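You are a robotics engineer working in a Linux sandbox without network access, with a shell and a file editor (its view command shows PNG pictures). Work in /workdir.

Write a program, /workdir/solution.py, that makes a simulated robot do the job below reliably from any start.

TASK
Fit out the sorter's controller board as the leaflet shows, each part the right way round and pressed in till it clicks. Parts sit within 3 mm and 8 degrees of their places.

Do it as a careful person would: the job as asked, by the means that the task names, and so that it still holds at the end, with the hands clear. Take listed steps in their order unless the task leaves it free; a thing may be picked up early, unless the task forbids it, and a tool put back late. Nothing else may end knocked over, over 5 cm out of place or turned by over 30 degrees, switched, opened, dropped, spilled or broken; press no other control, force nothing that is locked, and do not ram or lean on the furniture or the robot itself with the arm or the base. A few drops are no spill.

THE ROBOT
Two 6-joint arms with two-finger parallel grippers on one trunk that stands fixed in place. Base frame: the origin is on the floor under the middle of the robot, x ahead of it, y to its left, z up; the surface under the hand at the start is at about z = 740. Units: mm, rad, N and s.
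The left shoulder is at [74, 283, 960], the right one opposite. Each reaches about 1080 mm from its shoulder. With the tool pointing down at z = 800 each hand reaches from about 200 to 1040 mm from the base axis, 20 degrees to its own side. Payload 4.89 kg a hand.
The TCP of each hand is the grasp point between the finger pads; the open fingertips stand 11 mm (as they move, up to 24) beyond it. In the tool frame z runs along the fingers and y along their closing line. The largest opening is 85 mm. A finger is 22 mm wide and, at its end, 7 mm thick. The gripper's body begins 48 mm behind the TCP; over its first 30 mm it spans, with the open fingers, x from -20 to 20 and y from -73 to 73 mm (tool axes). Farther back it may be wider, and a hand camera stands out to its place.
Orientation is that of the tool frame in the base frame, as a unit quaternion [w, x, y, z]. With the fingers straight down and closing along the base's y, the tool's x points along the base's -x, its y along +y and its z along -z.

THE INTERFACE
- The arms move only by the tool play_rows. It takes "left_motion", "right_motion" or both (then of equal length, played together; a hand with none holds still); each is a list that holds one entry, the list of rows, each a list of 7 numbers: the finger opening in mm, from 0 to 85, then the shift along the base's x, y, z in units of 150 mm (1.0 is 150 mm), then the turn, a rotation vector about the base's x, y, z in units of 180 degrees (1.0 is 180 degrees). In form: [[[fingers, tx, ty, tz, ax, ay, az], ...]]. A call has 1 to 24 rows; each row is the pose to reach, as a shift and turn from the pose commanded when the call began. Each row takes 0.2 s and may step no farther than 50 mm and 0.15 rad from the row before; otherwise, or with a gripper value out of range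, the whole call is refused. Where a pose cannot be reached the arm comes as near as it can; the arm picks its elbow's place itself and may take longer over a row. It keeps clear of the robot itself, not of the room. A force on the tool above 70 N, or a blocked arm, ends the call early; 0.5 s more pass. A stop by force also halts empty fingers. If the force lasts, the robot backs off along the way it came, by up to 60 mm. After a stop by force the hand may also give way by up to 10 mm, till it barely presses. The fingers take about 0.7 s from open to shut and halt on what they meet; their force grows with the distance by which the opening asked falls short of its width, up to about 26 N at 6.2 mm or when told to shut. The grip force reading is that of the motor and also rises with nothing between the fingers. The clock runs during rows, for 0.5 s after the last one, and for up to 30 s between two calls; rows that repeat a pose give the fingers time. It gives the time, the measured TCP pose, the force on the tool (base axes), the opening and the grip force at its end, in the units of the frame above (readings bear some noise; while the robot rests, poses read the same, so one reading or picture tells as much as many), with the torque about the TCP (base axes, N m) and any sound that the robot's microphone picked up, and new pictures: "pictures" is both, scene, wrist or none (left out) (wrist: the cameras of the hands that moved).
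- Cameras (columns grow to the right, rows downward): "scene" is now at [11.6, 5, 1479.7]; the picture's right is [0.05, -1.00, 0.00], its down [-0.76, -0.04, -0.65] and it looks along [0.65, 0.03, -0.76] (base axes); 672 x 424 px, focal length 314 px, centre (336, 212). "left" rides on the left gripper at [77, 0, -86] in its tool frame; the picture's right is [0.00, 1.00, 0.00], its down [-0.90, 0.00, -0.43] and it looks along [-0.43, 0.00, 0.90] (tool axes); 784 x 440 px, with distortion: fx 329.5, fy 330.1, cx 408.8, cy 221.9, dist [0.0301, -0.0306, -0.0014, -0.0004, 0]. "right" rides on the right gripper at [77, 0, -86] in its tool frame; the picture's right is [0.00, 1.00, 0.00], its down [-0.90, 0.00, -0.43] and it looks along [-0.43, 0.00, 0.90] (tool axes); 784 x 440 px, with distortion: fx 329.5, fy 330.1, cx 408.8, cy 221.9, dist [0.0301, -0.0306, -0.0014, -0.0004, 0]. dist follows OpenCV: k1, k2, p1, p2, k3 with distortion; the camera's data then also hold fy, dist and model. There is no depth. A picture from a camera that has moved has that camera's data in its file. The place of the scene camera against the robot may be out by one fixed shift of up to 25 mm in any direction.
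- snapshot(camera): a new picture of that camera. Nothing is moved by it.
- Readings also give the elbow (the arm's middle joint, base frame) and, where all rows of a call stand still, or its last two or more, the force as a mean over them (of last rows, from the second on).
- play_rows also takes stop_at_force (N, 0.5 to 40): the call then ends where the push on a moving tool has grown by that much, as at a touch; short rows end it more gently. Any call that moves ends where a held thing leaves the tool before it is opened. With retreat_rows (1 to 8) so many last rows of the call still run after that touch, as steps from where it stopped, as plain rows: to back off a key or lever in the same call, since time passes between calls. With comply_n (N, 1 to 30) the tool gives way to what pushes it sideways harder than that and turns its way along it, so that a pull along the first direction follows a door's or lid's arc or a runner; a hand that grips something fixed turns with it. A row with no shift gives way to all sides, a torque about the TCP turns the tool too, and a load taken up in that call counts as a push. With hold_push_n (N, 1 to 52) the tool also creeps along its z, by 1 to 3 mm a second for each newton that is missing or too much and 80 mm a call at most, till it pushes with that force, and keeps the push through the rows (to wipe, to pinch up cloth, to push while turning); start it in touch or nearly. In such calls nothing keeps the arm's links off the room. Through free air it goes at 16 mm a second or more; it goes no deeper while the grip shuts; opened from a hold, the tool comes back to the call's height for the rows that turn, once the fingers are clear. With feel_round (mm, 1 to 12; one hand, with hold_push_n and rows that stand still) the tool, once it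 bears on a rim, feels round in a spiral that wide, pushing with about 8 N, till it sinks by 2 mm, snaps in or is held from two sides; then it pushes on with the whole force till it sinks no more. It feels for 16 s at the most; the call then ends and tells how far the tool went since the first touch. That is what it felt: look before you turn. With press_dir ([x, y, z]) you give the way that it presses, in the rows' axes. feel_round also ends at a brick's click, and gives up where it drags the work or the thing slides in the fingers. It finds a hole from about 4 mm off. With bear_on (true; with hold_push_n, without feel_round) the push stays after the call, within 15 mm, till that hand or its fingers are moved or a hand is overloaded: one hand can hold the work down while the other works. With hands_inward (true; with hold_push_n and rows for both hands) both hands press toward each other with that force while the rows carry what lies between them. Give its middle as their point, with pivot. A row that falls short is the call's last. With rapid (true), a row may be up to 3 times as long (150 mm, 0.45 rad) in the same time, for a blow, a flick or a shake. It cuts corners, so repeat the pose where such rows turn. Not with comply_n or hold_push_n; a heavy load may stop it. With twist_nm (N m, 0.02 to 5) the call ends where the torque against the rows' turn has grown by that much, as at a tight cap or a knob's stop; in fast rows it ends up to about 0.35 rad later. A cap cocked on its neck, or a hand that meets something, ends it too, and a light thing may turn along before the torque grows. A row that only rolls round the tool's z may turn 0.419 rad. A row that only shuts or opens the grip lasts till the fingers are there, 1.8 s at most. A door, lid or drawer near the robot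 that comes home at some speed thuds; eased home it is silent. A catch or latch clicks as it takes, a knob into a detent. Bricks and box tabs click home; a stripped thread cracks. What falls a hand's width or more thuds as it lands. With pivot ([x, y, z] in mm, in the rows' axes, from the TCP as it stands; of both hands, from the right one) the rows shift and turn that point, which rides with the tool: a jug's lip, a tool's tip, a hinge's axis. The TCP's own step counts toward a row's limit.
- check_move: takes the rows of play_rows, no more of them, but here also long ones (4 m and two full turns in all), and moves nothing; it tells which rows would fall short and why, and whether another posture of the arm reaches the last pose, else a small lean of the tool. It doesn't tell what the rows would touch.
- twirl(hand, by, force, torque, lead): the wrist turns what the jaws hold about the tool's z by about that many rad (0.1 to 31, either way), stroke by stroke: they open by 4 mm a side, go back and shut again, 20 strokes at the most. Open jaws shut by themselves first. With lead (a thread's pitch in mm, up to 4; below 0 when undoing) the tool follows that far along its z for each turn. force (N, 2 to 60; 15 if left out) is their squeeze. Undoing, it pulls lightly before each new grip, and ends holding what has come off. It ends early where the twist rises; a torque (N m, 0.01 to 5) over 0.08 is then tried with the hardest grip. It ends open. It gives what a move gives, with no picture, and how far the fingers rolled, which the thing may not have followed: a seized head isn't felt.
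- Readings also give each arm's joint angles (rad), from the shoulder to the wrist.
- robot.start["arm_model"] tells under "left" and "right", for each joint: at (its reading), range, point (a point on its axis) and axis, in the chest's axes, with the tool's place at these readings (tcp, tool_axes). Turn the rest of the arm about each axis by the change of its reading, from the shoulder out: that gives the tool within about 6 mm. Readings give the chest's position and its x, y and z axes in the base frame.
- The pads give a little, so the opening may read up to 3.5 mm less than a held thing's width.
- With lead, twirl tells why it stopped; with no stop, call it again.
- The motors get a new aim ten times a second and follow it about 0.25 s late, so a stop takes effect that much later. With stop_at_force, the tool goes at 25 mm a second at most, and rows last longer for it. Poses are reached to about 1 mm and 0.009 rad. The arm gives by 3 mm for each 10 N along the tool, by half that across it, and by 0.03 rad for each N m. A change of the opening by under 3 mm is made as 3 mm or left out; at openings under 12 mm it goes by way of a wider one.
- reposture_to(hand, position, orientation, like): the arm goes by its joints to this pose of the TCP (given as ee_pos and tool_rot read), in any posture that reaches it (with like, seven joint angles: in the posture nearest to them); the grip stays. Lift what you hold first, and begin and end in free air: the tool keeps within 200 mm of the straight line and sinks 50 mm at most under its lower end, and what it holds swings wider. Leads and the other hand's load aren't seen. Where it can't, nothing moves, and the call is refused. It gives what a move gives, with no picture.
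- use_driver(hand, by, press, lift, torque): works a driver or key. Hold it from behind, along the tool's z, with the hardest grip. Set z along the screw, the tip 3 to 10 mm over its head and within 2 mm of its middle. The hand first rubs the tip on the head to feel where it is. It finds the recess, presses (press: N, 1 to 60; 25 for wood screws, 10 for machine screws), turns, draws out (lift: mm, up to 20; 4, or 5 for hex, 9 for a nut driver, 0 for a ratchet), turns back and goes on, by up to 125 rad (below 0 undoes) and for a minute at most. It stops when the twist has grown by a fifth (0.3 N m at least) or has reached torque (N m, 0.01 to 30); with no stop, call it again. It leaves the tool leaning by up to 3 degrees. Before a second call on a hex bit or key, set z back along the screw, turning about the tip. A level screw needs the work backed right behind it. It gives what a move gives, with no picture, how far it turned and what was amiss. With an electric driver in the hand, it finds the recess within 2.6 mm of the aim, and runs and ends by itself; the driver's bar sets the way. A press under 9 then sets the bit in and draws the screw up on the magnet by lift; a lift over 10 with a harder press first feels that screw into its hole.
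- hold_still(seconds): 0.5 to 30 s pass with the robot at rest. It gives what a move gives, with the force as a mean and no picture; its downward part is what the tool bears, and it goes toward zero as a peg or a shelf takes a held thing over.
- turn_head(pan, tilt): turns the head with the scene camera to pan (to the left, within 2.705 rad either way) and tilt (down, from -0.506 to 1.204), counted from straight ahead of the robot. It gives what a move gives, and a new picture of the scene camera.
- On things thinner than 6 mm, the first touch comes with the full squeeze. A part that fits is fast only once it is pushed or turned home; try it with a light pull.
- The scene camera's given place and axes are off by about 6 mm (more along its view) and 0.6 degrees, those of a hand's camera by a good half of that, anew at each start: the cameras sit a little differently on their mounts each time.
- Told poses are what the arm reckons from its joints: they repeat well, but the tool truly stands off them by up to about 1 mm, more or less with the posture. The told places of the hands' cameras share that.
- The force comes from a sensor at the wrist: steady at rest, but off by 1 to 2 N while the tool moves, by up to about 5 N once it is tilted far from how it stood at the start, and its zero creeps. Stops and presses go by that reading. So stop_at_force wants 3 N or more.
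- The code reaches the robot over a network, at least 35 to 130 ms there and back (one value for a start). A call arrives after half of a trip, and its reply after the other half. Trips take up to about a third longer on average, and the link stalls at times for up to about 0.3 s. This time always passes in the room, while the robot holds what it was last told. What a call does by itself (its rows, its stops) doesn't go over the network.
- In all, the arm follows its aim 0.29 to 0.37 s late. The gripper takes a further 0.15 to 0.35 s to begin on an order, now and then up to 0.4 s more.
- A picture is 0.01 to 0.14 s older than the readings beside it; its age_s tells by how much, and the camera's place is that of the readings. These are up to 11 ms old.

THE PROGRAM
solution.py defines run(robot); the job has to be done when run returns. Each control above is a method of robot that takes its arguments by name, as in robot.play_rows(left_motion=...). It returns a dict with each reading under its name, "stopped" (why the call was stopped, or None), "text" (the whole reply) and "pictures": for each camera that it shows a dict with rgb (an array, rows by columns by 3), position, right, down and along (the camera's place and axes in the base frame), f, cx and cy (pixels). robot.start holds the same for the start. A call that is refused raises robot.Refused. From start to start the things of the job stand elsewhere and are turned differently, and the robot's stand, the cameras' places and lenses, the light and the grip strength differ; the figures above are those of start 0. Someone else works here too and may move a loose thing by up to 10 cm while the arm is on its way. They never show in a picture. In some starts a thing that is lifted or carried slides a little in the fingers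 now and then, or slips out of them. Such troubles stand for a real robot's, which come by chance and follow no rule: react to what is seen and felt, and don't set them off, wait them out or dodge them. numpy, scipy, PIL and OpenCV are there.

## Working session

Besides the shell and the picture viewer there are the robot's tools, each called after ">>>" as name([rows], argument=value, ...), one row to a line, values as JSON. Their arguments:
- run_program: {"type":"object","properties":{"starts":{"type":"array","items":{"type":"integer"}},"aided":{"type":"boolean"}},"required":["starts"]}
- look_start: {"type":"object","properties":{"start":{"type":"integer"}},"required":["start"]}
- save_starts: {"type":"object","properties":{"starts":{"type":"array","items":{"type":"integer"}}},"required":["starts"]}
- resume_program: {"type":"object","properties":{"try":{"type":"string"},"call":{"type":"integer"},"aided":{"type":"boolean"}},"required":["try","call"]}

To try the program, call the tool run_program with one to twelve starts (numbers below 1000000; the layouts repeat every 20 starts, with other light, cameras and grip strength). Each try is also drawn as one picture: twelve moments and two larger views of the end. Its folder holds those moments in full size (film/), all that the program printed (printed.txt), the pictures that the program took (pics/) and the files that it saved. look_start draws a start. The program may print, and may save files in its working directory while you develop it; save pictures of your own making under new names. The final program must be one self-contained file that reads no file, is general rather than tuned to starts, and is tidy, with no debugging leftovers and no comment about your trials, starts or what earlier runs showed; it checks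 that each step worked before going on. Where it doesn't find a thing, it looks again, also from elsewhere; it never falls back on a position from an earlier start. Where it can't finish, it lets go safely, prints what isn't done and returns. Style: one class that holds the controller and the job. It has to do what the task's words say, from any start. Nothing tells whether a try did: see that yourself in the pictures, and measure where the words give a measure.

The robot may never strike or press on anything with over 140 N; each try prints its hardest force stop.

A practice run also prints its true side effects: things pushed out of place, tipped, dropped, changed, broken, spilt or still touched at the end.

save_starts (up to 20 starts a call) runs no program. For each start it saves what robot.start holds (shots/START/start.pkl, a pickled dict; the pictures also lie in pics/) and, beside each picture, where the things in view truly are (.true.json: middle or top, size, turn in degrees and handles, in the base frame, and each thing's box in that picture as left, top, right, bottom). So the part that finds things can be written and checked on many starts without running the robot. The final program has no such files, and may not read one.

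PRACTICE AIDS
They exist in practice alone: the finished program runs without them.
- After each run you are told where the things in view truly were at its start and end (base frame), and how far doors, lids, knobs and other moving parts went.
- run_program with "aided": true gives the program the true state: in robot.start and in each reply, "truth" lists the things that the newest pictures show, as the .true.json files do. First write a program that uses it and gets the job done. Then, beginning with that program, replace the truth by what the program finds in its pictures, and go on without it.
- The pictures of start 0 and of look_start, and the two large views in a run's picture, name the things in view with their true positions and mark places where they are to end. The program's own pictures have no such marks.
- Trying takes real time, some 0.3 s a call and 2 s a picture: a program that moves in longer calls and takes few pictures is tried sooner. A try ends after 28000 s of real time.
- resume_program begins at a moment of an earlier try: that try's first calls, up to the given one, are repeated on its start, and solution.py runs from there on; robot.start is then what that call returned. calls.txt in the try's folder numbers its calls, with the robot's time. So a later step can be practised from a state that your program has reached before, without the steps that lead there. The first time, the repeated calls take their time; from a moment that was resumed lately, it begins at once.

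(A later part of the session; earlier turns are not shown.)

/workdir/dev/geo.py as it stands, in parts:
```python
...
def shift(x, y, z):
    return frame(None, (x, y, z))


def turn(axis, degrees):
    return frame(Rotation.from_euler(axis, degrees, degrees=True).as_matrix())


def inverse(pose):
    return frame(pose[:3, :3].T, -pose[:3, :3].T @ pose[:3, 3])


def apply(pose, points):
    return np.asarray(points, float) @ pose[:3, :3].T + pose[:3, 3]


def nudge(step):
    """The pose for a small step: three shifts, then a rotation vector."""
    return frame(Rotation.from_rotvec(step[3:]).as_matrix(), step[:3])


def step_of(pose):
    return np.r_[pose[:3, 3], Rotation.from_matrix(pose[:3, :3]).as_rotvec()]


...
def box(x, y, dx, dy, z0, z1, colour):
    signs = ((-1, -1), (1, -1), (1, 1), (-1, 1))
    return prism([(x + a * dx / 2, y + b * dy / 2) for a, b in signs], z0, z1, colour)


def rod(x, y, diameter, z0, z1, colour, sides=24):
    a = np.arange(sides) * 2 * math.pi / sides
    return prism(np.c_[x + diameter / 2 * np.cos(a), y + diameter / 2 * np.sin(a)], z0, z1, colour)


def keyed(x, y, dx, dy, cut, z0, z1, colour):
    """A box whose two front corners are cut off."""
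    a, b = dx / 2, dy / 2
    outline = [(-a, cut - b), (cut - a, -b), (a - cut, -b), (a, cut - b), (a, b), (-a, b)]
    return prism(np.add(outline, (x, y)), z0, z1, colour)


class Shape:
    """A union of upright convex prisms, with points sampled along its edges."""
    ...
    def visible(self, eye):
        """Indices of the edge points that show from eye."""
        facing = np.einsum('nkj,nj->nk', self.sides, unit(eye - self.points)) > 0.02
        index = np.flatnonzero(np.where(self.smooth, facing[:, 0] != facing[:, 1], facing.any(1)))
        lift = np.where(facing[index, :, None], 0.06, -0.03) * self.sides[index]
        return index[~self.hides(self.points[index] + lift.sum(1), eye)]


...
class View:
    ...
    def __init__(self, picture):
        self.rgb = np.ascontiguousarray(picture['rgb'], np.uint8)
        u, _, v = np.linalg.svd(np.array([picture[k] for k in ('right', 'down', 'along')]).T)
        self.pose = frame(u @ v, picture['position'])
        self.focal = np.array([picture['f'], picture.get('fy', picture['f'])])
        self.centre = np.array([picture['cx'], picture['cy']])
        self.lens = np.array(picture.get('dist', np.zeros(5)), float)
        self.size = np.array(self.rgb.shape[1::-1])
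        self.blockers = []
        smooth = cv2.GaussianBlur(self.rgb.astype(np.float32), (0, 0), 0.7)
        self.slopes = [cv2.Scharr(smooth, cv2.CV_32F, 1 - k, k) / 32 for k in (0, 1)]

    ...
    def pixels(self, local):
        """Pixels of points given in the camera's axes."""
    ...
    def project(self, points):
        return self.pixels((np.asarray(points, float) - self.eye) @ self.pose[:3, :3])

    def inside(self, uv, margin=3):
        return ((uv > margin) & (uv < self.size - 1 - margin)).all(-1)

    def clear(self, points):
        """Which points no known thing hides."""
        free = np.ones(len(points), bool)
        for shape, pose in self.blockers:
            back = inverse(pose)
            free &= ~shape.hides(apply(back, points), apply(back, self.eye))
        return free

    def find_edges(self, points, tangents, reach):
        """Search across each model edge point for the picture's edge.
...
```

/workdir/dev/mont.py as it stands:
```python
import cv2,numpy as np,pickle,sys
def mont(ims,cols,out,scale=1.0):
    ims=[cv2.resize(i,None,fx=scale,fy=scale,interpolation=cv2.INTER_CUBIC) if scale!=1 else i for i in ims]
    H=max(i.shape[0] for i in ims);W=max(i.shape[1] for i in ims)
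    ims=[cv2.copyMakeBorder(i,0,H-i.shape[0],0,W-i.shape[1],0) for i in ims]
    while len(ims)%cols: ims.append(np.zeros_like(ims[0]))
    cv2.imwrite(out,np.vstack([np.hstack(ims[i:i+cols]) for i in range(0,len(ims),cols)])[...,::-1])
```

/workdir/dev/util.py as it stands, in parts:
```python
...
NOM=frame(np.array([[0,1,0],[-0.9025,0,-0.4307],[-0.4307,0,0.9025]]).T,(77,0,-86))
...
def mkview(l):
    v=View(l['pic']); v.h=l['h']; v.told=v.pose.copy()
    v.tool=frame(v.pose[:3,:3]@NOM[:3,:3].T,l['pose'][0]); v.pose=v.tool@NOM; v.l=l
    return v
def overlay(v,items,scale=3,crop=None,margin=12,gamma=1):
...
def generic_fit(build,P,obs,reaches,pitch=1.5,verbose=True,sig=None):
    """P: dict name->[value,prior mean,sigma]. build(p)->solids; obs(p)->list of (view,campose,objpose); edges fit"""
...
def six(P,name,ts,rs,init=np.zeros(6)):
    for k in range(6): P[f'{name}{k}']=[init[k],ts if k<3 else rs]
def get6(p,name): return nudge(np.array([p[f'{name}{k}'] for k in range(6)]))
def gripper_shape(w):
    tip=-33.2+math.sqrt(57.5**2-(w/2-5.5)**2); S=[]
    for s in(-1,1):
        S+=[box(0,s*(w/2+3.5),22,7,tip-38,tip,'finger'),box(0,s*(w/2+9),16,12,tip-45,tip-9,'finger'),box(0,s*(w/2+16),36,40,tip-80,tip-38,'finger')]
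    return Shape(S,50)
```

View /workdir/pics/a.png

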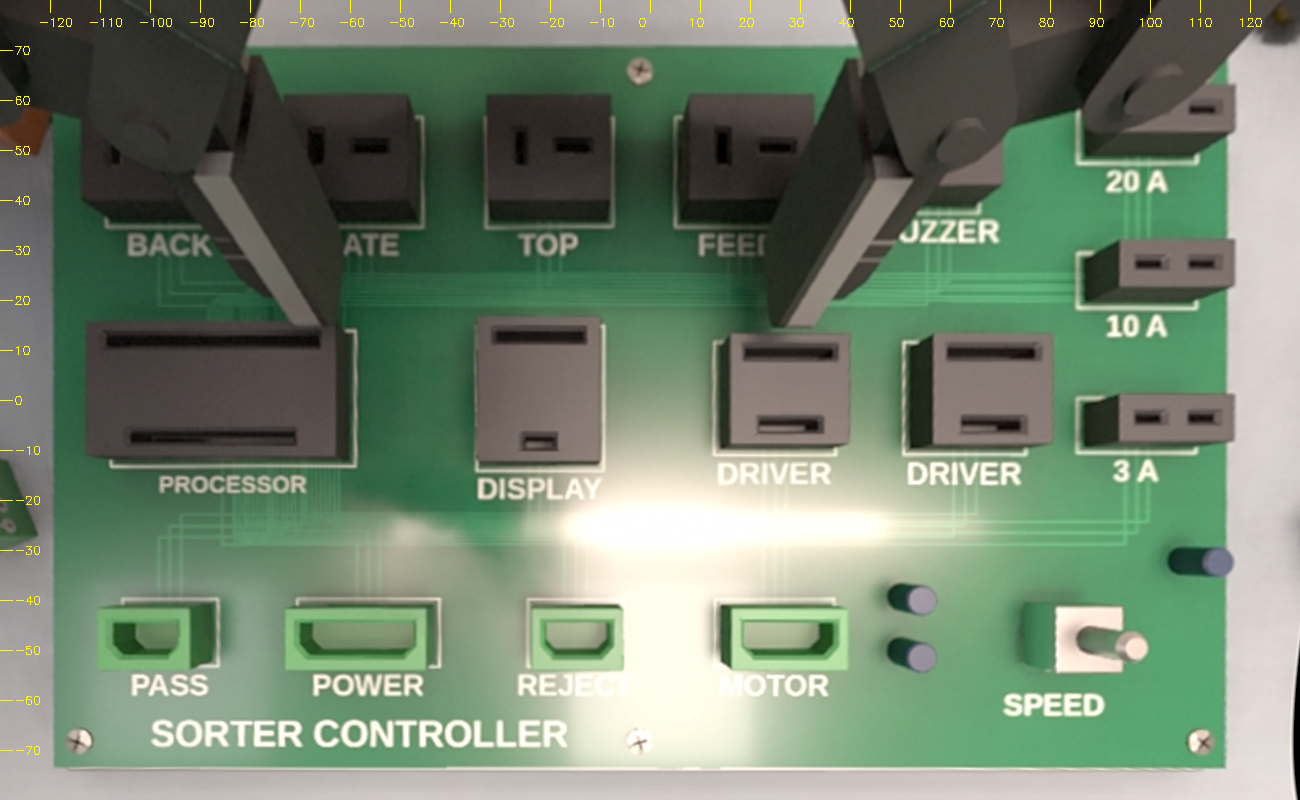

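```bash
cd /workdir/dev; cat > fitboard.py <<'E'
from util import *
import sys
L=pickle.load(open('../runs/003_start0/log.pkl','rb'))[10:22]+pickle.load(open('../runs/004_start0/log.pkl','rb'))[:16]
V=[mkview(l) for l in L]; G=gripper_shape(85)
for v in V: v.blockers=[(G,v.tool)]
P={}
def par(**k):
    for a,b in k.items(): P[a]=[b,2.0]
SOCK=dict(r0=(-100,50),r1=(-60,50),r2=(-20,50),r3=(20,50),bz=(64,50),f0=(104,57),f1=(104,27),f2=(104,-4),cpu=(-87,1),dis=(-22,1),d0=(28,1),d1=(68,1),p0=(-100,-48),p1=(-58,-48),p2=(-14,-48),p3=(28,-48),pot=(87,-48))
for k,(x,y) in SOCK.items(): par(**{k+'x':x,k+'y':y})
par(H=8.5,rw=24.5,rh=20.5,bw=14,fw=22.5,fh=9.5,cw=49,ch=27,dw=25,dh=29,vw=24,vh=22,p0w=18,p1w=28,p3w=23,ph=12.6,potw=13,potz=0,shz=12,shd=6,
    BX=0,BY=0,BW=246,BH=152,BT=8,
    s1x=-5.5,s1w=2.4,s1h=7.4,s2x=5,s2w=7.4,s2h=2.4,bd=7,fsx=5.3,fsw=6.2,fsh=2.4,cy=9.8,c1=43,c2=33,csh=2.8,dy=10.5,ds1=18.5,ds2=7,vy=7.3,vs1=18.5,vs2=13,wall=2.5,cut=2.5,
    k0x=52,k0y=-40,k1x=52,k1y=-51.5,k2x=110,k2y=-33,kd=6,kz=0)
def build(p):
    g=lambda k:(p[k+'x'],p[k+'y']); H=-p['H']; e=0.02
    S=[box(p['BX'],p['BY'],p['BW'],p['BH'],H-p['BT'],H,'pcb')]
    for k in('r0','r1','r2','r3'):
        x,y=g(k); S+=[box(x,y,p['rw'],p['rh'],H,0,'k'),box(x+p['s1x'],y,p['s1w'],p['s1h'],-.2,e,'s'),box(x+p['s2x'],y,p['s2w'],p['s2h'],-.2,e,'s')]
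    S+=[box(*g('bz'),p['bw'],p['bw'],H,0,'k'),rod(*g('bz'),p['bd'],-.2,e,'s')]
    for k in('f0','f1','f2'):
        x,y=g(k); S+=[box(x,y,p['fw'],p['fh'],H,0,'k')]+[box(x+s*p['fsx'],y,p['fsw'],p['fsh'],-.2,e,'s') for s in(-1,1)]
    for k,w,h,sy,a,b in(('cpu','cw','ch','cy','c1','c2'),('dis','dw','dh','dy','ds1','ds2'),('d0','vw','vh','vy','vs1','vs2'),('d1','vw','vh','vy','vs1','vs2')):
        x,y=g(k); S+=[box(x,y,p[w],p[h],H,0,'k'),box(x,y+p[sy],p[a],p['csh'],-.2,e,'s'),box(x,y-p[sy],p[b],p['csh'],-.2,e,'s')]
    for k,w in(('p0','p0w'),('p1','p1w'),('p2','p0w'),('p3','p3w')):
        S+=[box(*g(k),p[w],p['ph'],H,0,'g'),keyed(*g(k),p[w]-2*p['wall'],p['ph']-2*p['wall'],p['cut'],-.2,e,'s')]
    S+=[box(*g('pot'),p['potw'],p['potw'],H,p['potz'],'m'),rod(*g('pot'),p['shd'],p['potz'],p['shz'],'m')]
    S+=[rod(*g(k),p['kd'],H,p['kz'],'b') for k in('k0','k1','k2')]
    return S
for h in('left','right'): six(P,'m'+h,3,0.01); six(P,'b'+h,3,0.003)
for i in range(len(V)): six(P,f'v{i}_',0.3,0.002)
par(); P['fs']=[0,0.01];P['dcx']=[0,2];P['dcy']=[0,2]
B0=shift(645,60,766)@turn('z',-90)
def obs(p):
    for v in V: v.focal=np.array([329.5,330.1])*(1+p['fs']); v.centre=np.array([408.8+p['dcx'],221.9+p['dcy']])
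    return [(v,v.tool@get6(p,f'v{i}_')@NOM@get6(p,'m'+v.h),B0@get6(p,'b'+v.h)) for i,v in enumerate(V)]
if __name__=='__main__':
    try:
        old=pickle.load(open('board_p.pkl','rb'))
    except: old=None
    if old is None:
        # coarse: poses only
        Q={k:[v[0],v[1] if k[0] in'mb' and k[1:5] in('left','righ') else 1e-3] for k,v in P.items()}
        Q={k:v for k,v in Q.items() if v[1]!=1e-3}; base={k:v[0] for k,v in P.items()}
        p,s=generic_fit(lambda q:build({**base,**q}),Q,lambda q:obs({**base,**q}),[10,10,8,8,6,6,5,4],pitch=3)
        for k in p: P[k][0]=p[k]
        p,s=generic_fit(build,P,obs,[5,4,3,3,2,2],pitch=2.5)
    else:
        for k in old:
            if k in P and not k.startswith('v') or k in('vw','vh','vy','vs1','vs2'): P[k][0]=old[k]
        p,s=generic_fit(build,P,obs,[3,2,1.5],pitch=2.5)
    pickle.dump(p,open('board_p.pkl','wb'))
    print({k:round(float(v),4 if k[-1] in'345s' and k[0] in'mbf' else 2) for k,v in p.items() if '_' not in k})
    for i,v in enumerate(V): print(v.h,np.round(v.tool[:3,:3]@[p[f'v{i}_{k}'] for k in range(3)],2),np.round([np.degrees(p[f'v{i}_{k}']) for k in range(3,6)],2))
    sh=Shape(build(p),1.5);O=obs(p)
    mont([overlay(V[i],[(sh,O[i][2])],2,crop=(0,0,784,340)) for i in(5,25)],1,'../pics/a.png')
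E
time python fitboard.py
```

```text
reach 10 n 29256 med 2.295
reach 10 n 29082 med 2.057
reach 8 n 27909 med 1.69
reach 8 n 28056 med 1.651
reach 6 n 26636 med 1.374
reach 6 n 26782 med 1.314
reach 5 n 25836 med 1.172
reach 4 n 24607 med 1.054
reach 5 n 30280 med 0.751
reach 4 n 30401 med 0.59
reach 3 n 29216 med 0.496
reach 3 n 29371 med 0.483
reach 2 n 27459 med 0.441
reach 2 n 27400 med 0.441
{'r0x': -101.65, 'r0y': 50.06, 'r1x': -61.05, 'r1y': 50.05, 'r2x': -20.44, 'r2y': 50.05, 'r3x': 20.26, 'r3y': 50.04, 'bzx': 62.81, 'bzy': 50.04, 'f0x': 105.13, 'f0y': 57.75, 'f1x': 105.31, 'f1y': 26.87, 'f2x': 105.28, 'f2y': -4.01, 'cpux': -88.05, 'cpuy': 1.56, 'disx': -22.23, 'disy': 1.64, 'd0x': 28.1, 'd0y': 1.67, 'd1x': 68.71, 'd1y': 1.68, 'p0x': -101.51, 'p0y': -48.62, 'p1x': -58.95, 'p1y': -48.52, 'p2x': -14.33, 'p2y': -48.48, 'p3x': 28.05, 'p3y': -48.47, 'potx': 87.87, 'poty': -48.46, 'H': 8.71, 'rw': 25.04, 'rh': 21.26, 'bw': 15.32, 'fw': 22.91, 'fh': 9.56, 'cw': 50.17, 'ch': 26.84, 'dw': 25.07, 'dh': 29.06, 'vw': 24.05, 'vh': 22.02, 'p0w': 18.48, 'p1w': 28.45, 'p3w': 23.27, 'ph': 12.52, 'potw': 13.27, 'potz': -0.03, 'shz': 10.73, 'shd': 5.06, 'BX': 0.65, 'BY': -0.09, 'BW': 247.8, 'BH': 154.5, 'BT': 6.82, 's1x': -5.7, 's1w': 2.88, 's1h': 7.22, 's2x': 5.03, 's2w': 7.71, 's2h': 2.62, 'bd': 6.56, 'fsx': 5.21, 'fsw': 6.93, 'fsh': 2.83, 'cy': 9.62, 'c1': 43.82, 'c2': 33.51, 'csh': 2.55, 'dy': 10.47, 'ds1': 18.84, 'ds2': 7.23, 'vy': 7.16, 'vs1': 19.18, 'vs2': 13.27, 'wall': 2.17, 'cut': 2.82, 'k0x': 52.31, 'k0y': -40.51, 'k1x': 52.28, 'k1y': -51.85, 'k2x': 111.49, 'k2y': -32.77, 'kd': 5.81, 'kz': 0.68, 'mleft0': -0.19, 'mleft1': 0.86, 'mleft2': -4.76, 'mleft3': -0.0021, 'mleft4': 0.0033, 'mleft5': -0.0003, 'bleft0': -0.26, 'bleft1': 0.62, 'bleft2': 3.41, 'bleft3': 0.0006, 'bleft4':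 0.002, 'bleft5': 0.0002, 'mright0': 0.06, 'mright1': 0.59, 'mright2': 5.3, 'mright3': -0.0079, 'mright4': 0.0071, 'mright5': 0.0003, 'bright0': 0.93, 'bright1': -0.26, 'bright2': 1.42, 'bright3': 0.0133, 'bright4': 0.0008, 'bright5': -0.0012, 'fs': 0.0152, 'dcx': -0.26, 'dcy': 1.34}
left [ 0.36  0.13 -0.17] [-0.03 -0.05 -0.04]
left [0.56 0.03 0.57] [ 0.05  0.08 -0.06]
left [ 0.62 -0.01 -0.08] [ 0.02 -0.04 -0.03]
left [ 0.6  -0.16 -0.13] [ 0.04 -0.05  0.  ]
left [-0.22  0.11  0.66] [0.1  0.04 0.04]
left [-0.32  0.01  0.56] [0.02 0.1  0.02]
left [-0.21 -0.    0.48] [-0.07  0.07  0.02]
left [-0.29 -0.3   0.39] [-0.03  0.06 -0.03]
left [-0.23  0.1  -0.19] [-0.01 -0.   -0.02]
left [-0.3  -0.19  0.2 ] [0.12 0.03 0.02]
left [-0.42  0.1  -0.22] [ 0.01  0.03 -0.03]
left [-0.24 -0.1  -0.15] [ 0.04  0.01 -0.04]
left [ 0.12  0.18 -0.66] [-0.1   0.09 -0.  ]
left [ 0.16 -0.45 -0.04] [-0.05 -0.15  0.  ]
left [0.07 0.64 0.02] [-0.03 -0.14  0.05]
left [ 0.05  0.04 -0.47] [-0.03 -0.05 -0.  ]
left [ 0.27  0.32 -0.45] [-0.07 -0.02 -0.05]
left [-0.33 -0.87  0.08] [ 0.1  -0.03  0.14]
left [-0.29  0.1  -0.37] [-0.01 -0.04  0.05]
left [ 0.01  0.33 -0.02] [-0.1   0.05 -0.03]
right [ 0.19  0.11 -0.19] [-0.02  0.05 -0.02]
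right [-0.11 -0.22 -0.03] [ 0.08 -0.03  0.02]
right [0.26 0.02 0.39] [ 0.03 -0.08 -0.04]
right [-0.3   0.04 -0.  ] [-0.06  0.08 -0.04]
right [ 0.05  0.04 -0.16] [-0.01 -0.01  0.02]
right [ 0.05 -0.34 -0.17] [ 0.07 -0.07  0.1 ]
right [-0.25  0.45 -0.02] [-0.11 -0.01 -0.04]
right [ 0.11 -0.1   0.18] [0.03 0.05 0.  ]
real	0m19.747s
user	0m28.013s
sys	0m0.984s
```

View /workdir/pics/a.png

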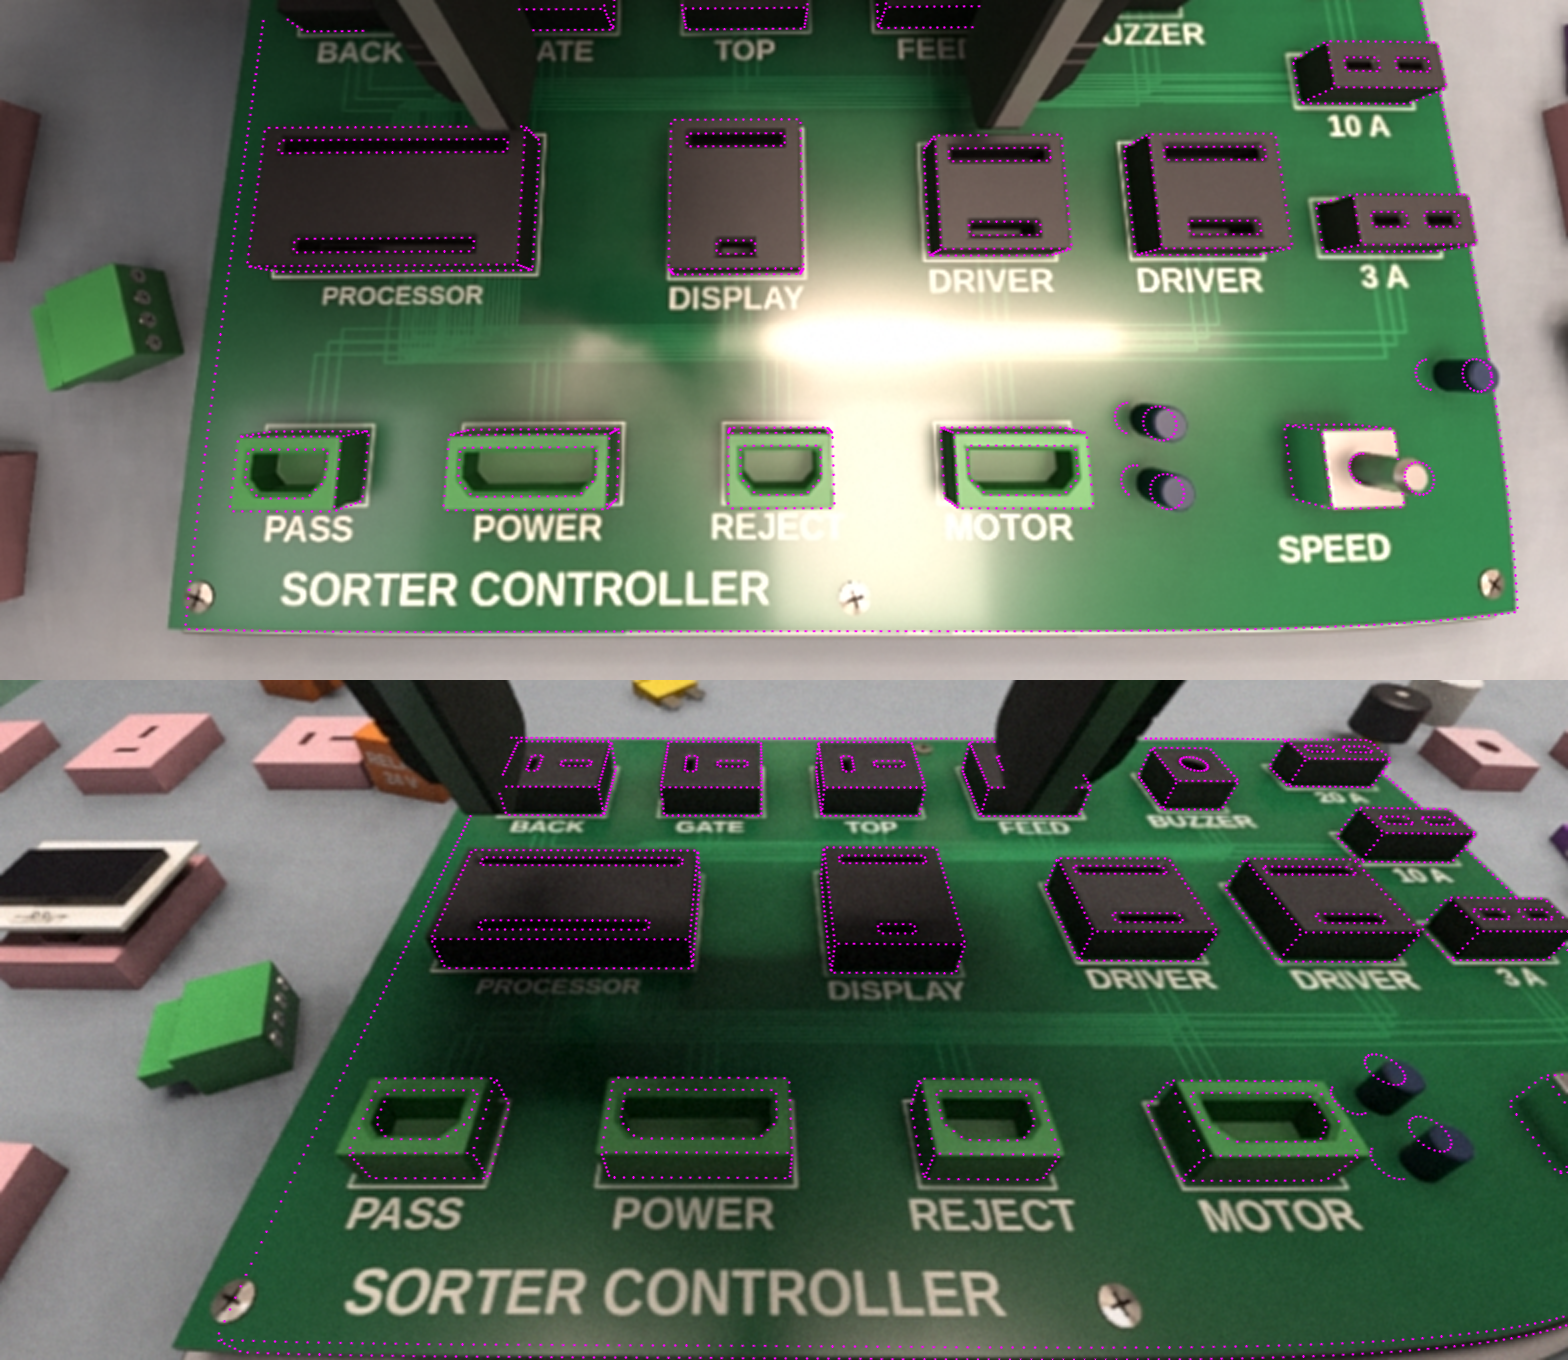

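```bash
cd /workdir/dev; cat > fitboard2.py <<'E'
import fitboard as F
from fitboard import *
old=pickle.load(open('board_p.pkl','rb'))
for k in old:
    if k in P and '_' not in k and k[1:5] not in('left','righ') and k not in('fs','dcx','dcy'): P[k][0]=old[k]/1.016
for k,v in dict(r0x=-100,r1x=-60,r2x=-20,r3x=20,r0y=49.5,r1y=49.5,r2y=49.5,r3y=49.5).items(): P[k]=[v,0.01]
P['BW'][0]=250;P['BH'][0]=157;P['BX'][0]=0;P['BY'][0]=-1;P['BT']=[1.6,0.01];P['kz'][0]=-2; P['H'][0]=8.5
P['sk']=[1.0,1];P['skw']=[0.5,.3]
for i,v in enumerate(V): six(P,f'v{i}_',3,0.02)
for h in('left','right'):
    six(P,'m'+h,1e-3,1e-5,np.array([old[f'm{h}{k}'] for k in range(6)])); six(P,'b'+h,1e-3,1e-5,np.array([old[f'b{h}{k}'] for k in range(6)]))
def build2(p):
    S=build(p); H=-p['H']
    for o,z0,z1,c in list(S):
        if c in'kg':
            m=o.mean(0);d=o.max(0)-o.min(0)+2*p['sk']
            S.append(box(*m,*d,H-.2,H+.02,'w'))
    return S
base={k:v[0] for k,v in P.items()}
Q={k:v for k,v in P.items() if '_' in k}
p,s=generic_fit(lambda q:build2({**base,**q}),Q,lambda q:obs({**base,**q}),[6,5,4,4,3,3],pitch=3)
for k in p: P[k][0]=p[k]
for r in ([4,3,3],[2,2,2,1.5,1.5]):
    p,s=generic_fit(build2,P,obs,r,pitch=2.5)
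    for k in p: P[k][0]=p[k]
pickle.dump(p,open('board_p2.pkl','wb'))
print({k:round(float(v),4 if k=='fs' else 2) for k,v in p.items() if '_' not in k and k[1:5] not in('left','righ')})
O=obs(p)
pickle.dump([(v.h,v.tool,v.told,inverse(T)@C) for v,C,T in O],open('board_views.pkl','wb'))
sh=Shape(build2(p),1.5)
mont([overlay(V[i],[(sh,O[i][2])],2,crop=(100,0,784,300)) for i in(25,)],1,'../pics/a.png')
E
time python fitboard2.py
cat > he.py <<'E'
from util import *
from scipy.optimize import least_squares
D=pickle.load(open('board_views.pkl','rb'))
for h in('left','right'):
  for mode in('tcp','cam'):
    S=[d for d in D if d[0]==h]
    def res(x):
        B=shift(645,60,766)@turn('z',-90)@nudge(x[:6]*[1,1,1,0,0,1]); out=[]
        for _,tool,told,cb in S:
            C=(tool@NOM if mode=='tcp' else told)@nudge(x[6:12]); cb=cb.copy(); cb[:3,3]*=1+x[12]
            C2=B@cb; out.append(np.r_[C[:3,3]-C2[:3,3],100*step_of(C@inverse(C2))[3:]])
        return np.array(out)
    r=least_squares(lambda x:res(x).ravel(),np.zeros(13))
    print(h,mode,np.round(r.x,4),res(r.x).std(0).round(2))
    if mode=='tcp':print(np.round(res(r.x),2)[-8:])
E
python he.py
```

```text
reach 6 n 33299 med 1.344
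reach 5 n 33390 med 1.026
reach 4 n 32711 med 0.876
reach 4 n 32987 med 0.857
reach 3 n 31356 med 0.753
reach 3 n 31312 med 0.744
reach 4 n 38847 med 0.753
reach 3 n 37843 med 0.639
reach 3 n 37635 med 0.537
reach 2 n 35156 med 0.414
reach 2 n 35325 med 0.383
reach 2 n 35759 med 0.374
reach 1.5 n 28676 med 0.339
reach 1.5 n 34396 med 0.345
{'r0x': -100.0, 'r0y': 49.5, 'r1x': -60.0, 'r1y': 49.5, 'r2x': -20.0, 'r2y': 49.5, 'r3x': 20.0, 'r3y': 49.5, 'bzx': 62.01, 'bzy': 49.49, 'f0x': 102.97, 'f0y': 57.15, 'f1x': 102.99, 'f1y': 26.63, 'f2x': 103.08, 'f2y': -3.93, 'cpux': -86.59, 'cpuy': 1.76, 'disx': -21.95, 'disy': 1.71, 'd0x': 27.69, 'd0y': 1.76, 'd1x': 67.79, 'd1y': 1.74, 'p0x': -99.96, 'p0y': -47.45, 'p1x': -58.09, 'p1y': -47.48, 'p2x': -14.3, 'p2y': -47.52, 'p3x': 27.67, 'p3y': -47.61, 'potx': 86.73, 'poty': -47.68, 'H': 8.26, 'rw': 24.74, 'rh': 20.9, 'bw': 15.17, 'fw': 24.46, 'fh': 9.58, 'cw': 49.47, 'ch': 26.86, 'dw': 24.74, 'dh': 28.78, 'vw': 23.77, 'vh': 21.93, 'p0w': 18.29, 'p1w': 28.04, 'p3w': 23.16, 'ph': 12.31, 'potw': 13.0, 'potz': -0.22, 'shz': 9.92, 'shd': 4.06, 'BX': -0.85, 'BY': -0.71, 'BW': 247.51, 'BH': 153.46, 'BT': 1.6, 's1x': -5.68, 's1w': 2.74, 's1h': 6.81, 's2x': 4.84, 's2w': 7.44, 's2h': 2.72, 'bd': 6.22, 'fsx': 6.32, 'fsw': 8.21, 'fsh': 2.81, 'cy': 9.54, 'c1': 43.05, 'c2': 33.62, 'csh': 2.79, 'dy': 10.45, 'ds1': 18.6, 'ds2': 7.26, 'vy': 7.14, 'vs1': 18.57, 'vs2': 12.64, 'wall': 2.16, 'cut': 2.69, 'k0x': 51.2, 'k0y': -39.5, 'k1x': 51.13, 'k1y': -50.39, 'k2x': 107.78, 'k2y': -32.25, 'kd': 5.67, 'kz': -2.77, 'fs': 0.001, 'dcx': -1.25, 'dcy': 1.34, 'sk': 0.18, 'skw': 0.5}
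left tcp [ 4.4240e-01 -8.2900e-02  3.7463e+00 -5.1155e+00 -8.3498e+00  8.2000e-03
 -1.1335e+00  1.9860e+00 -1.7673e+00  6.1000e-03  2.5000e-03 -7.8000e-03
  2.0000e-03] [3.37 1.79 1.97 0.96 2.8  0.37]
[[-2.12  1.2   0.72 -0.59 -0.59 -0.22]
 [ 0.69  1.7   1.57  0.86  0.52 -0.  ]
 [-0.3  -1.63  1.49 -0.62 -0.39 -0.05]
 [ 0.76  0.11  2.34 -0.22  0.32  0.07]
 [-0.32  0.79  2.58  0.36  0.98 -0.08]
 [ 1.48  2.28  1.11 -0.37  0.88 -0.03]
 [ 0.77 -2.73  1.08 -0.37  0.8  -0.06]
 [ 0.73 -0.97  0.97  0.4   0.15  0.07]]
left cam [ 4.3940e-01 -4.3870e-01  3.1068e+00 -3.4545e+00 -9.2099e+00  8.7000e-03
 -1.1787e+00  1.8256e+00 -2.1277e+00  6.1000e-03  2.7000e-03 -8.3000e-03
  1.7000e-03] [3.36 1.77 1.94 0.96 2.8  0.37]
right tcp [ 1.50260e+00 -1.66170e+00  6.01070e+00  2.19400e+00 -2.35576e+01
  3.70000e-03  1.65700e-01  4.05050e+00  4.57400e-01  2.80000e-03
  5.30000e-03 -2.70000e-03  4.14000e-02] [1.28 0.91 1.78 0.39 1.21 0.18]
[[-0.28  0.6  -1.66 -0.2  -0.37 -0.18]
 [ 0.91  1.58  1.28  0.9  -0.29  0.09]
 [ 1.62 -0.38 -1.   -0.06 -0.18 -0.11]
 [-3.03 -0.38 -0.83  0.12 -2.24  0.01]
 [-0.19  0.98  1.95  0.92  0.78  0.25]
 [ 0.48 -0.15  1.72  0.15  1.08  0.24]
 [ 0.25 -1.15  1.67  0.15  1.07  0.22]
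 [ 0.25 -1.1  -3.14  0.49 -2.03 -0.21]]
right cam [-1.8240e-01 -1.9365e+00  6.9985e+00 -1.1681e+00  8.3983e+00  3.1000e-03
  2.3020e-01  3.8693e+00  1.0559e+00  2.8000e-03  5.0000e-03 -2.2000e-03
  3.8700e-02] [1.23 0.88 1.8  0.39 1.21 0.18]
real	0m35.552s
user	0m47.340s
sys	0m1.646s
```

View /workdir/pics/a.png

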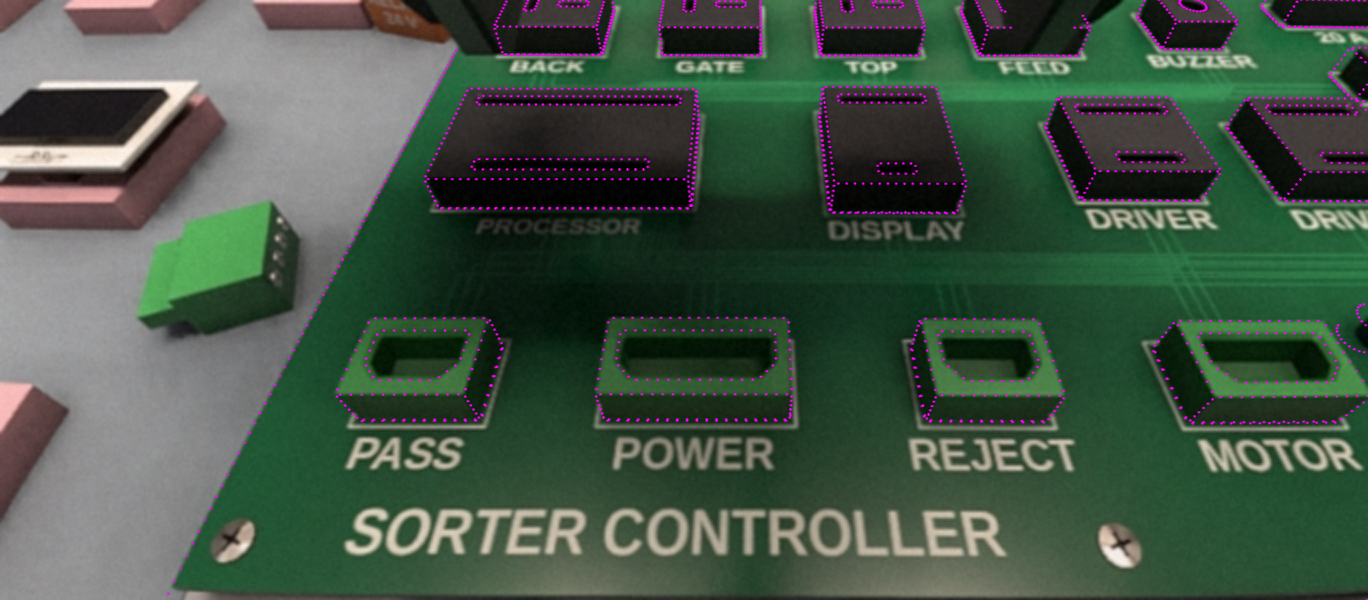

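```bash
cd /workdir/dev; cat > ba1.py <<'E'
from util import *
from scipy.optimize import least_squares
from scipy.sparse import lil_matrix
L=pickle.load(open('../runs/003_start0/log.pkl','rb'))[10:22]+pickle.load(open('../runs/004_start0/log.pkl','rb'))[:16]
V=[mkview(l) for l in L]; G=gripper_shape(85)
for v in V: v.blockers=[(G,v.tool)]
res=0.25
def grid(cx,cy,hx,hy):
    X,Y=np.meshgrid(cx+np.arange(-hx,hx+1e-6,res),cy+np.arange(-hy,hy+1e-6,res));return np.stack([X,Y,0*X],-1)
def warp(v,B,g):
    uv=v.project(apply(B,g)).astype(np.float32); a=cv2.remap(v.rgb[...,0].astype(np.float32),uv,None,cv2.INTER_CUBIC)
    c=apply(B,g[::8,::8].reshape(-1,3))
    return a,v.inside(uv).all() and v.clear(c).all() and (np.abs(uv[...,0]-408)<345).all()
B=shift(645,60,759)@turn('z',-90)
# text patches (board coords)
PT=[(-100,33,10,3.5),(-60,33,10,3.5),(-20,33,8,3.5),(20,33,10,3.5),(62,35.5,13,3.5),(103,46,8,3.5),(103,16,8,3.5),(103,-14.5,7,3.5),(-94,-18,9,3.5),(-78,-18,9,3.5),(-22,-18.5,14,3.5),(28,-15.5,13,3.5),(68,-15.5,13,3.5),(-100,-60,10,3.3),(-58,-60,13,3.3),(-14,-60,13,3.3),(28,-60,13,3.3),(87,-64,12,4),(-90,-70,14,4),(-60,-70,14,4),(-28,-70,14,4)]
ref=12
x=None
def poses(x):
    out=[]
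    for i,v in enumerate(V):
        k=0 if v.h=='left' else 1
        out.append((v.tool@nudge(x[30+2*len(PT)+6*i:][:6])@NOM@nudge(x[6*k:6*k+6]), B@nudge(x[12+6*k:18+6*k])))
    return out
x=np.zeros(30+2*len(PT)+6*len(V))
tm={}
for it in range(4):
    Ps=poses(x)
    for v,(C,_) in zip(V,Ps): v.pose=C; v.focal=np.array([329.5,330.1])*(1+x[24]); v.centre=np.array([408.8,221.9])+x[25:27]; v.lens[:2]=np.array([0.0301,-0.0306])+x[27:29]
    obs=[]
    for j,(cx,cy,hx,hy) in enumerate(PT):
        c=np.array([cx,cy])+x[30+2*j:32+2*j]
        if it==0: t,ok=warp(V[ref],Ps[ref][1],grid(*c,hx,hy))
        else: t=tm[j]
        S=7 if it==0 else 2; acc=[]
        for i,v in enumerate(V):
            if not warp(v,Ps[i][1],grid(*c,hx,hy))[1]: continue
            a,_=warp(v,Ps[i][1],grid(*c,hx+S,hy+S)); r=cv2.matchTemplate(a,t,cv2.TM_CCOEFF_NORMED); _,m,_,(u,w)=cv2.minMaxLoc(r)
            if m<(0.7 if it==0 else 0.85) or min(u,w)==0 or w==r.shape[0]-1 or u==r.shape[1]-1: continue
            du=0.5*(r[w,u-1]-r[w,u+1])/(r[w,u-1]-2*r[w,u]+r[w,u+1]);dw=0.5*(r[w-1,u]-r[w+1,u])/(r[w-1,u]-2*r[w,u]+r[w+1,u])
            q=c+np.array([u+du,w+dw])*res-S
            obs.append((i,j,v.project(apply(Ps[i][1],[*q,0]))))
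            a,_=warp(v,Ps[i][1],grid(*q,hx,hy)); acc.append((a-a.mean())/a.std())
        tm[j]=np.mean(acc,0).astype(np.float32) if acc else t
    I=np.array([o[0] for o in obs]);J=np.array([o[1] for o in obs]);UV=np.array([o[2] for o in obs])
    sg=np.r_[[3,3,3,.01,.01,.01]*2,[3,3,3,.002,.002,.002]*2,[0.01,2,2,0.01,0.01,1],[3]*2*len(PT),[.4,.4,.4,.003,.003,.003]*len(V)]
    def f(x):
        Ps=poses(x); M=np.array([inverse(C)@b for C,b in Ps]); pt=np.c_[np.array(PT)[:,:2]+x[30:30+2*len(PT)].reshape(-1,2),np.zeros(len(PT))]
        v=V[0]; v.focal=np.array([329.5,330.1])*(1+x[24]); v.centre=np.array([408.8,221.9])+x[25:27]; v.lens[:2]=np.array([0.0301,-0.0306])+x[27:29]
        r=(v.pixels(np.einsum('nij,nj->ni',M[I,:3,:3],pt[J])+M[I,:3,3])-UV).ravel()/0.15
        return np.r_[np.sign(r)*np.sqrt(2*np.sqrt(1+r*r)-2),x/sg]
    r=least_squares(f,x,x_scale=sg,max_nfev=12); x=r.x
    print(it,len(obs),np.median(np.abs(r.fun[:2*len(obs)]))*0.15)
np.set_printoptions(suppress=True,precision=4,linewidth=150)
print('mount',x[:12].reshape(2,6),'\nboard',x[12:24].reshape(2,6),'\nlens',x[24:29])
for i,v in enumerate(V): 
    d=x[30+2*len(PT)+6*i:][:6]; print(v.h,(I==i).sum(),np.round(v.tool[:3,:3]@d[:3],2),np.round(np.degrees(v.tool[:3,:3]@d[3:]),2))
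pickle.dump(([inverse(b)@C for C,b in poses(x)],x),open('ba1.pkl','wb'))
E
time python ba1.py
```

```text
0 323 0.04447312369069452
1 337 0.028513617114216662
2 337 0.026681306962788937
3 337 0.026385899032110104
mount [[-0.1462  0.072  -8.0744  0.0021  0.002   0.0003]
 [ 1.6137  2.0347  3.5602 -0.0038  0.0021  0.0003]] 
board [[-0.7851 -1.5012  2.0175 -0.0001  0.0007  0.    ]
 [-0.0941 -1.5554  2.1153  0.0003  0.0003 -0.    ]] 
lens [-0.0005 -0.4847 -0.5792 -0.0011  0.0006]
left 2 [ 0.06 -0.12  0.02] [-0.02 -0.    0.04]
left 6 [-0.06 -0.02 -0.02] [ 0.   -0.02  0.01]
left 4 [ 0.04  0.11 -0.08] [-0.03 -0.01  0.02]
left 5 [-0.1   0.09 -0.14] [-0.04 -0.04 -0.  ]
left 4 [0.14 0.   0.03] [ 0.02 -0.   -0.  ]
left 11 [-0.05  0.09 -0.09] [-0.    0.01  0.01]
left 7 [0.03 0.06 0.01] [-0.04  0.03 -0.01]
left 8 [-0.07  0.04  0.12] [-0.05  0.05  0.01]
left 6 [0.13 0.08 0.01] [0.02 0.01 0.01]
left 10 [ 0.13 -0.01  0.01] [ 0.01 -0.01 -0.01]
left 11 [ 0.05  0.09 -0.2 ] [-0.04  0.06 -0.01]
left 5 [-0.03  0.01  0.06] [-0.05  0.01 -0.02]
left 20 [-0.2  -0.04 -0.15] [-0.01 -0.   -0.  ]
left 14 [ 0.02 -0.02  0.23] [-0.05 -0.09  0.04]
left 16 [ 0.11 -0.17 -0.04] [-0.06  0.09  0.  ]
left 14 [ 0.09 -0.17  0.05] [-0.01  0.01 -0.01]
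left 18 [-0.08 -0.05  0.11] [-0.03 -0.08  0.02]
left 18 [-0.12 -0.03  0.21] [ 0.   -0.02  0.02]
left 16 [-0.07  0.07 -0.08] [0.02 0.02 0.01]
left 14 [ 0.01 -0.02 -0.1 ] [ 0.01 -0.01  0.  ]
right 17 [-0.04  0.11 -0.12] [-0.04  0.03  0.  ]
right 18 [ 0.03 -0.06  0.05] [-0.02  0.03  0.  ]
right 15 [-0.07 -0.   -0.09] [ 0.01  0.03 -0.02]
right 13 [ 0.22 -0.09 -0.03] [-0.01  0.01  0.02]
right 18 [-0.04 -0.07 -0.11] [-0.02 -0.05  0.03]
right 18 [-0.05 -0.04  0.18] [ 0.01 -0.   -0.  ]
right 14 [0.01 0.2  0.02] [0.02 0.01 0.01]
right 15 [-0.03 -0.04  0.06] [-0.02 -0.01 -0.  ]
real	0m11.570s
user	0m14.951s
sys	0m0.224s
```

```bash
cd /workdir/dev; sed -i "s/self.centre = np.array(\[picture\['cx'\], picture\['cy'\]\])/self.centre = np.array([picture['cx'], picture['cy']]) - 0.5/" geo.py
cat > fitboard3.py <<'E'
from fitboard import *
old=pickle.load(open('board_p2.pkl','rb')); CB,x=pickle.load(open('ba1.pkl','rb'))
for v in V: v.centre=np.array([408.3,221.4])
Q={k:[old[k],2] for k in P if '_' not in k and k[1:5] not in('left','righ') and k not in('fs','dcx','dcy')}
Q['BT']=[1.6,.01];Q['fw'][0]=22.5;Q['fsx'][0]=5.2;Q['fsw'][0]=6.6;Q['shd'][0]=6;Q['BW'][0]=250;Q['BH'][0]=155;Q['wall'][0]=2.5
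def ob(p): return [(v,C,get6(p,'B')@shift(0,0,p['H'])) for v,C in zip(V,CB)]
def cost(T,sh):
    c=0
    for v,C in list(zip(V,CB))[::3]:
        v.pose=C;i=sh.visible(apply(inverse(T),v.eye)); n,d,w=v.find_edges(apply(T,sh.points[i]),sh.tangents[i],2); c+=(w*np.exp(-d*d)).sum()
    return c
sh=Shape(build({k:v[0] for k,v in Q.items()}),4)
best=max((cost(shift(a,b,8.3),sh),a,b) for a in np.arange(-2,2.1,.5) for b in np.arange(-2,3.1,.5));print(best)
six(Q,'B',1e-3,1e-5,np.array([best[1],best[2],0,0,0,0]));Q['B5'][1]=0.01
for r in([3,3,3,2],[2,2,1.5,1.5]):
    p,s=generic_fit(build,Q,ob,r,pitch=2)
    for k in p:Q[k][0]=p[k]
print({k:round(float(v),4 if k=='B5' else 2) for k,v in p.items()})
pickle.dump(p,open('board_p3.pkl','wb'))
sh=Shape(build(p),1.5);O=ob(p)
mont([overlay(V[i],[(sh,O[i][2])],2,crop=(40,0,784,330)) for i in(26,)],1,'../pics/a.png')
E
time python fitboard3.py
```

```text
(np.float64(2190.856913801774), np.float64(1.5), np.float64(-0.5))
reach 3 n 30151 med 0.801
reach 3 n 31458 med 0.758
reach 3 n 32610 med 0.717
reach 2 n 28598 med 0.537
reach 2 n 28541 med 0.528
reach 2 n 28799 med 0.52
reach 1.5 n 26172 med 0.448
reach 1.5 n 26115 med 0.446
{'r0x': -100.27, 'r0y': 50.37, 'r1x': -61.62, 'r1y': 50.32, 'r2x': -21.4, 'r2y': 50.35, 'r3x': 20.57, 'r3y': 50.33, 'bzx': 61.08, 'bzy': 49.27, 'f0x': 102.66, 'f0y': 55.58, 'f1x': 102.7, 'f1y': 26.92, 'f2x': 102.73, 'f2y': -4.45, 'cpux': -87.5, 'cpuy': 1.73, 'disx': -23.37, 'disy': 1.82, 'd0x': 27.83, 'd0y': 1.78, 'd1x': 68.13, 'd1y': 1.79, 'p0x': -100.02, 'p0y': -47.82, 'p1x': -57.96, 'p1y': -47.8, 'p2x': -15.37, 'p2y': -47.76, 'p3x': 27.91, 'p3y': -47.77, 'potx': 87.13, 'poty': -47.76, 'H': 8.69, 'rw': 25.91, 'rh': 20.56, 'bw': 12.87, 'fw': 21.98, 'fh': 8.15, 'cw': 51.0, 'ch': 26.58, 'dw': 25.93, 'dh': 28.58, 'vw':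 23.45, 'vh': 21.35, 'p0w': 19.15, 'p1w': 27.04, 'p3w': 22.85, 'ph': 12.85, 'potw': 13.65, 'potz': -0.01, 'shz': 11.06, 'shd': 7.42, 'BX': -0.01, 'BY': -0.28, 'BW': 249.68, 'BH': 154.89, 'BT': 1.6, 's1x': -5.93, 's1w': 3.11, 's1h': 6.83, 's2x': 5.22, 's2w': 7.43, 's2h': 4.57, 'bd': 6.49, 'fsx': 5.4, 'fsw': 7.11, 'fsh': 3.32, 'cy': 9.97, 'c1': 44.19, 'c2': 33.63, 'csh': 1.53, 'dy': 10.95, 'ds1': 18.65, 'ds2': 7.73, 'vy': 7.46, 'vs1': 20.11, 'vs2': 12.85, 'wall': 2.28, 'cut': 2.59, 'k0x': 50.87, 'k0y': -39.32, 'k1x': 50.92, 'k1y': -51.02, 'k2x': 105.53, 'k2y': -31.7, 'kd': 6.49, 'kz': -1.58, 'B0': 1.5, 'B1': -0.5, 'B2': -0.0, 'B3': 0.0, 'B4': 0.0, 'B5': -0.0005}
real	0m15.986s
user	0m27.887s
sys	0m0.336s
```

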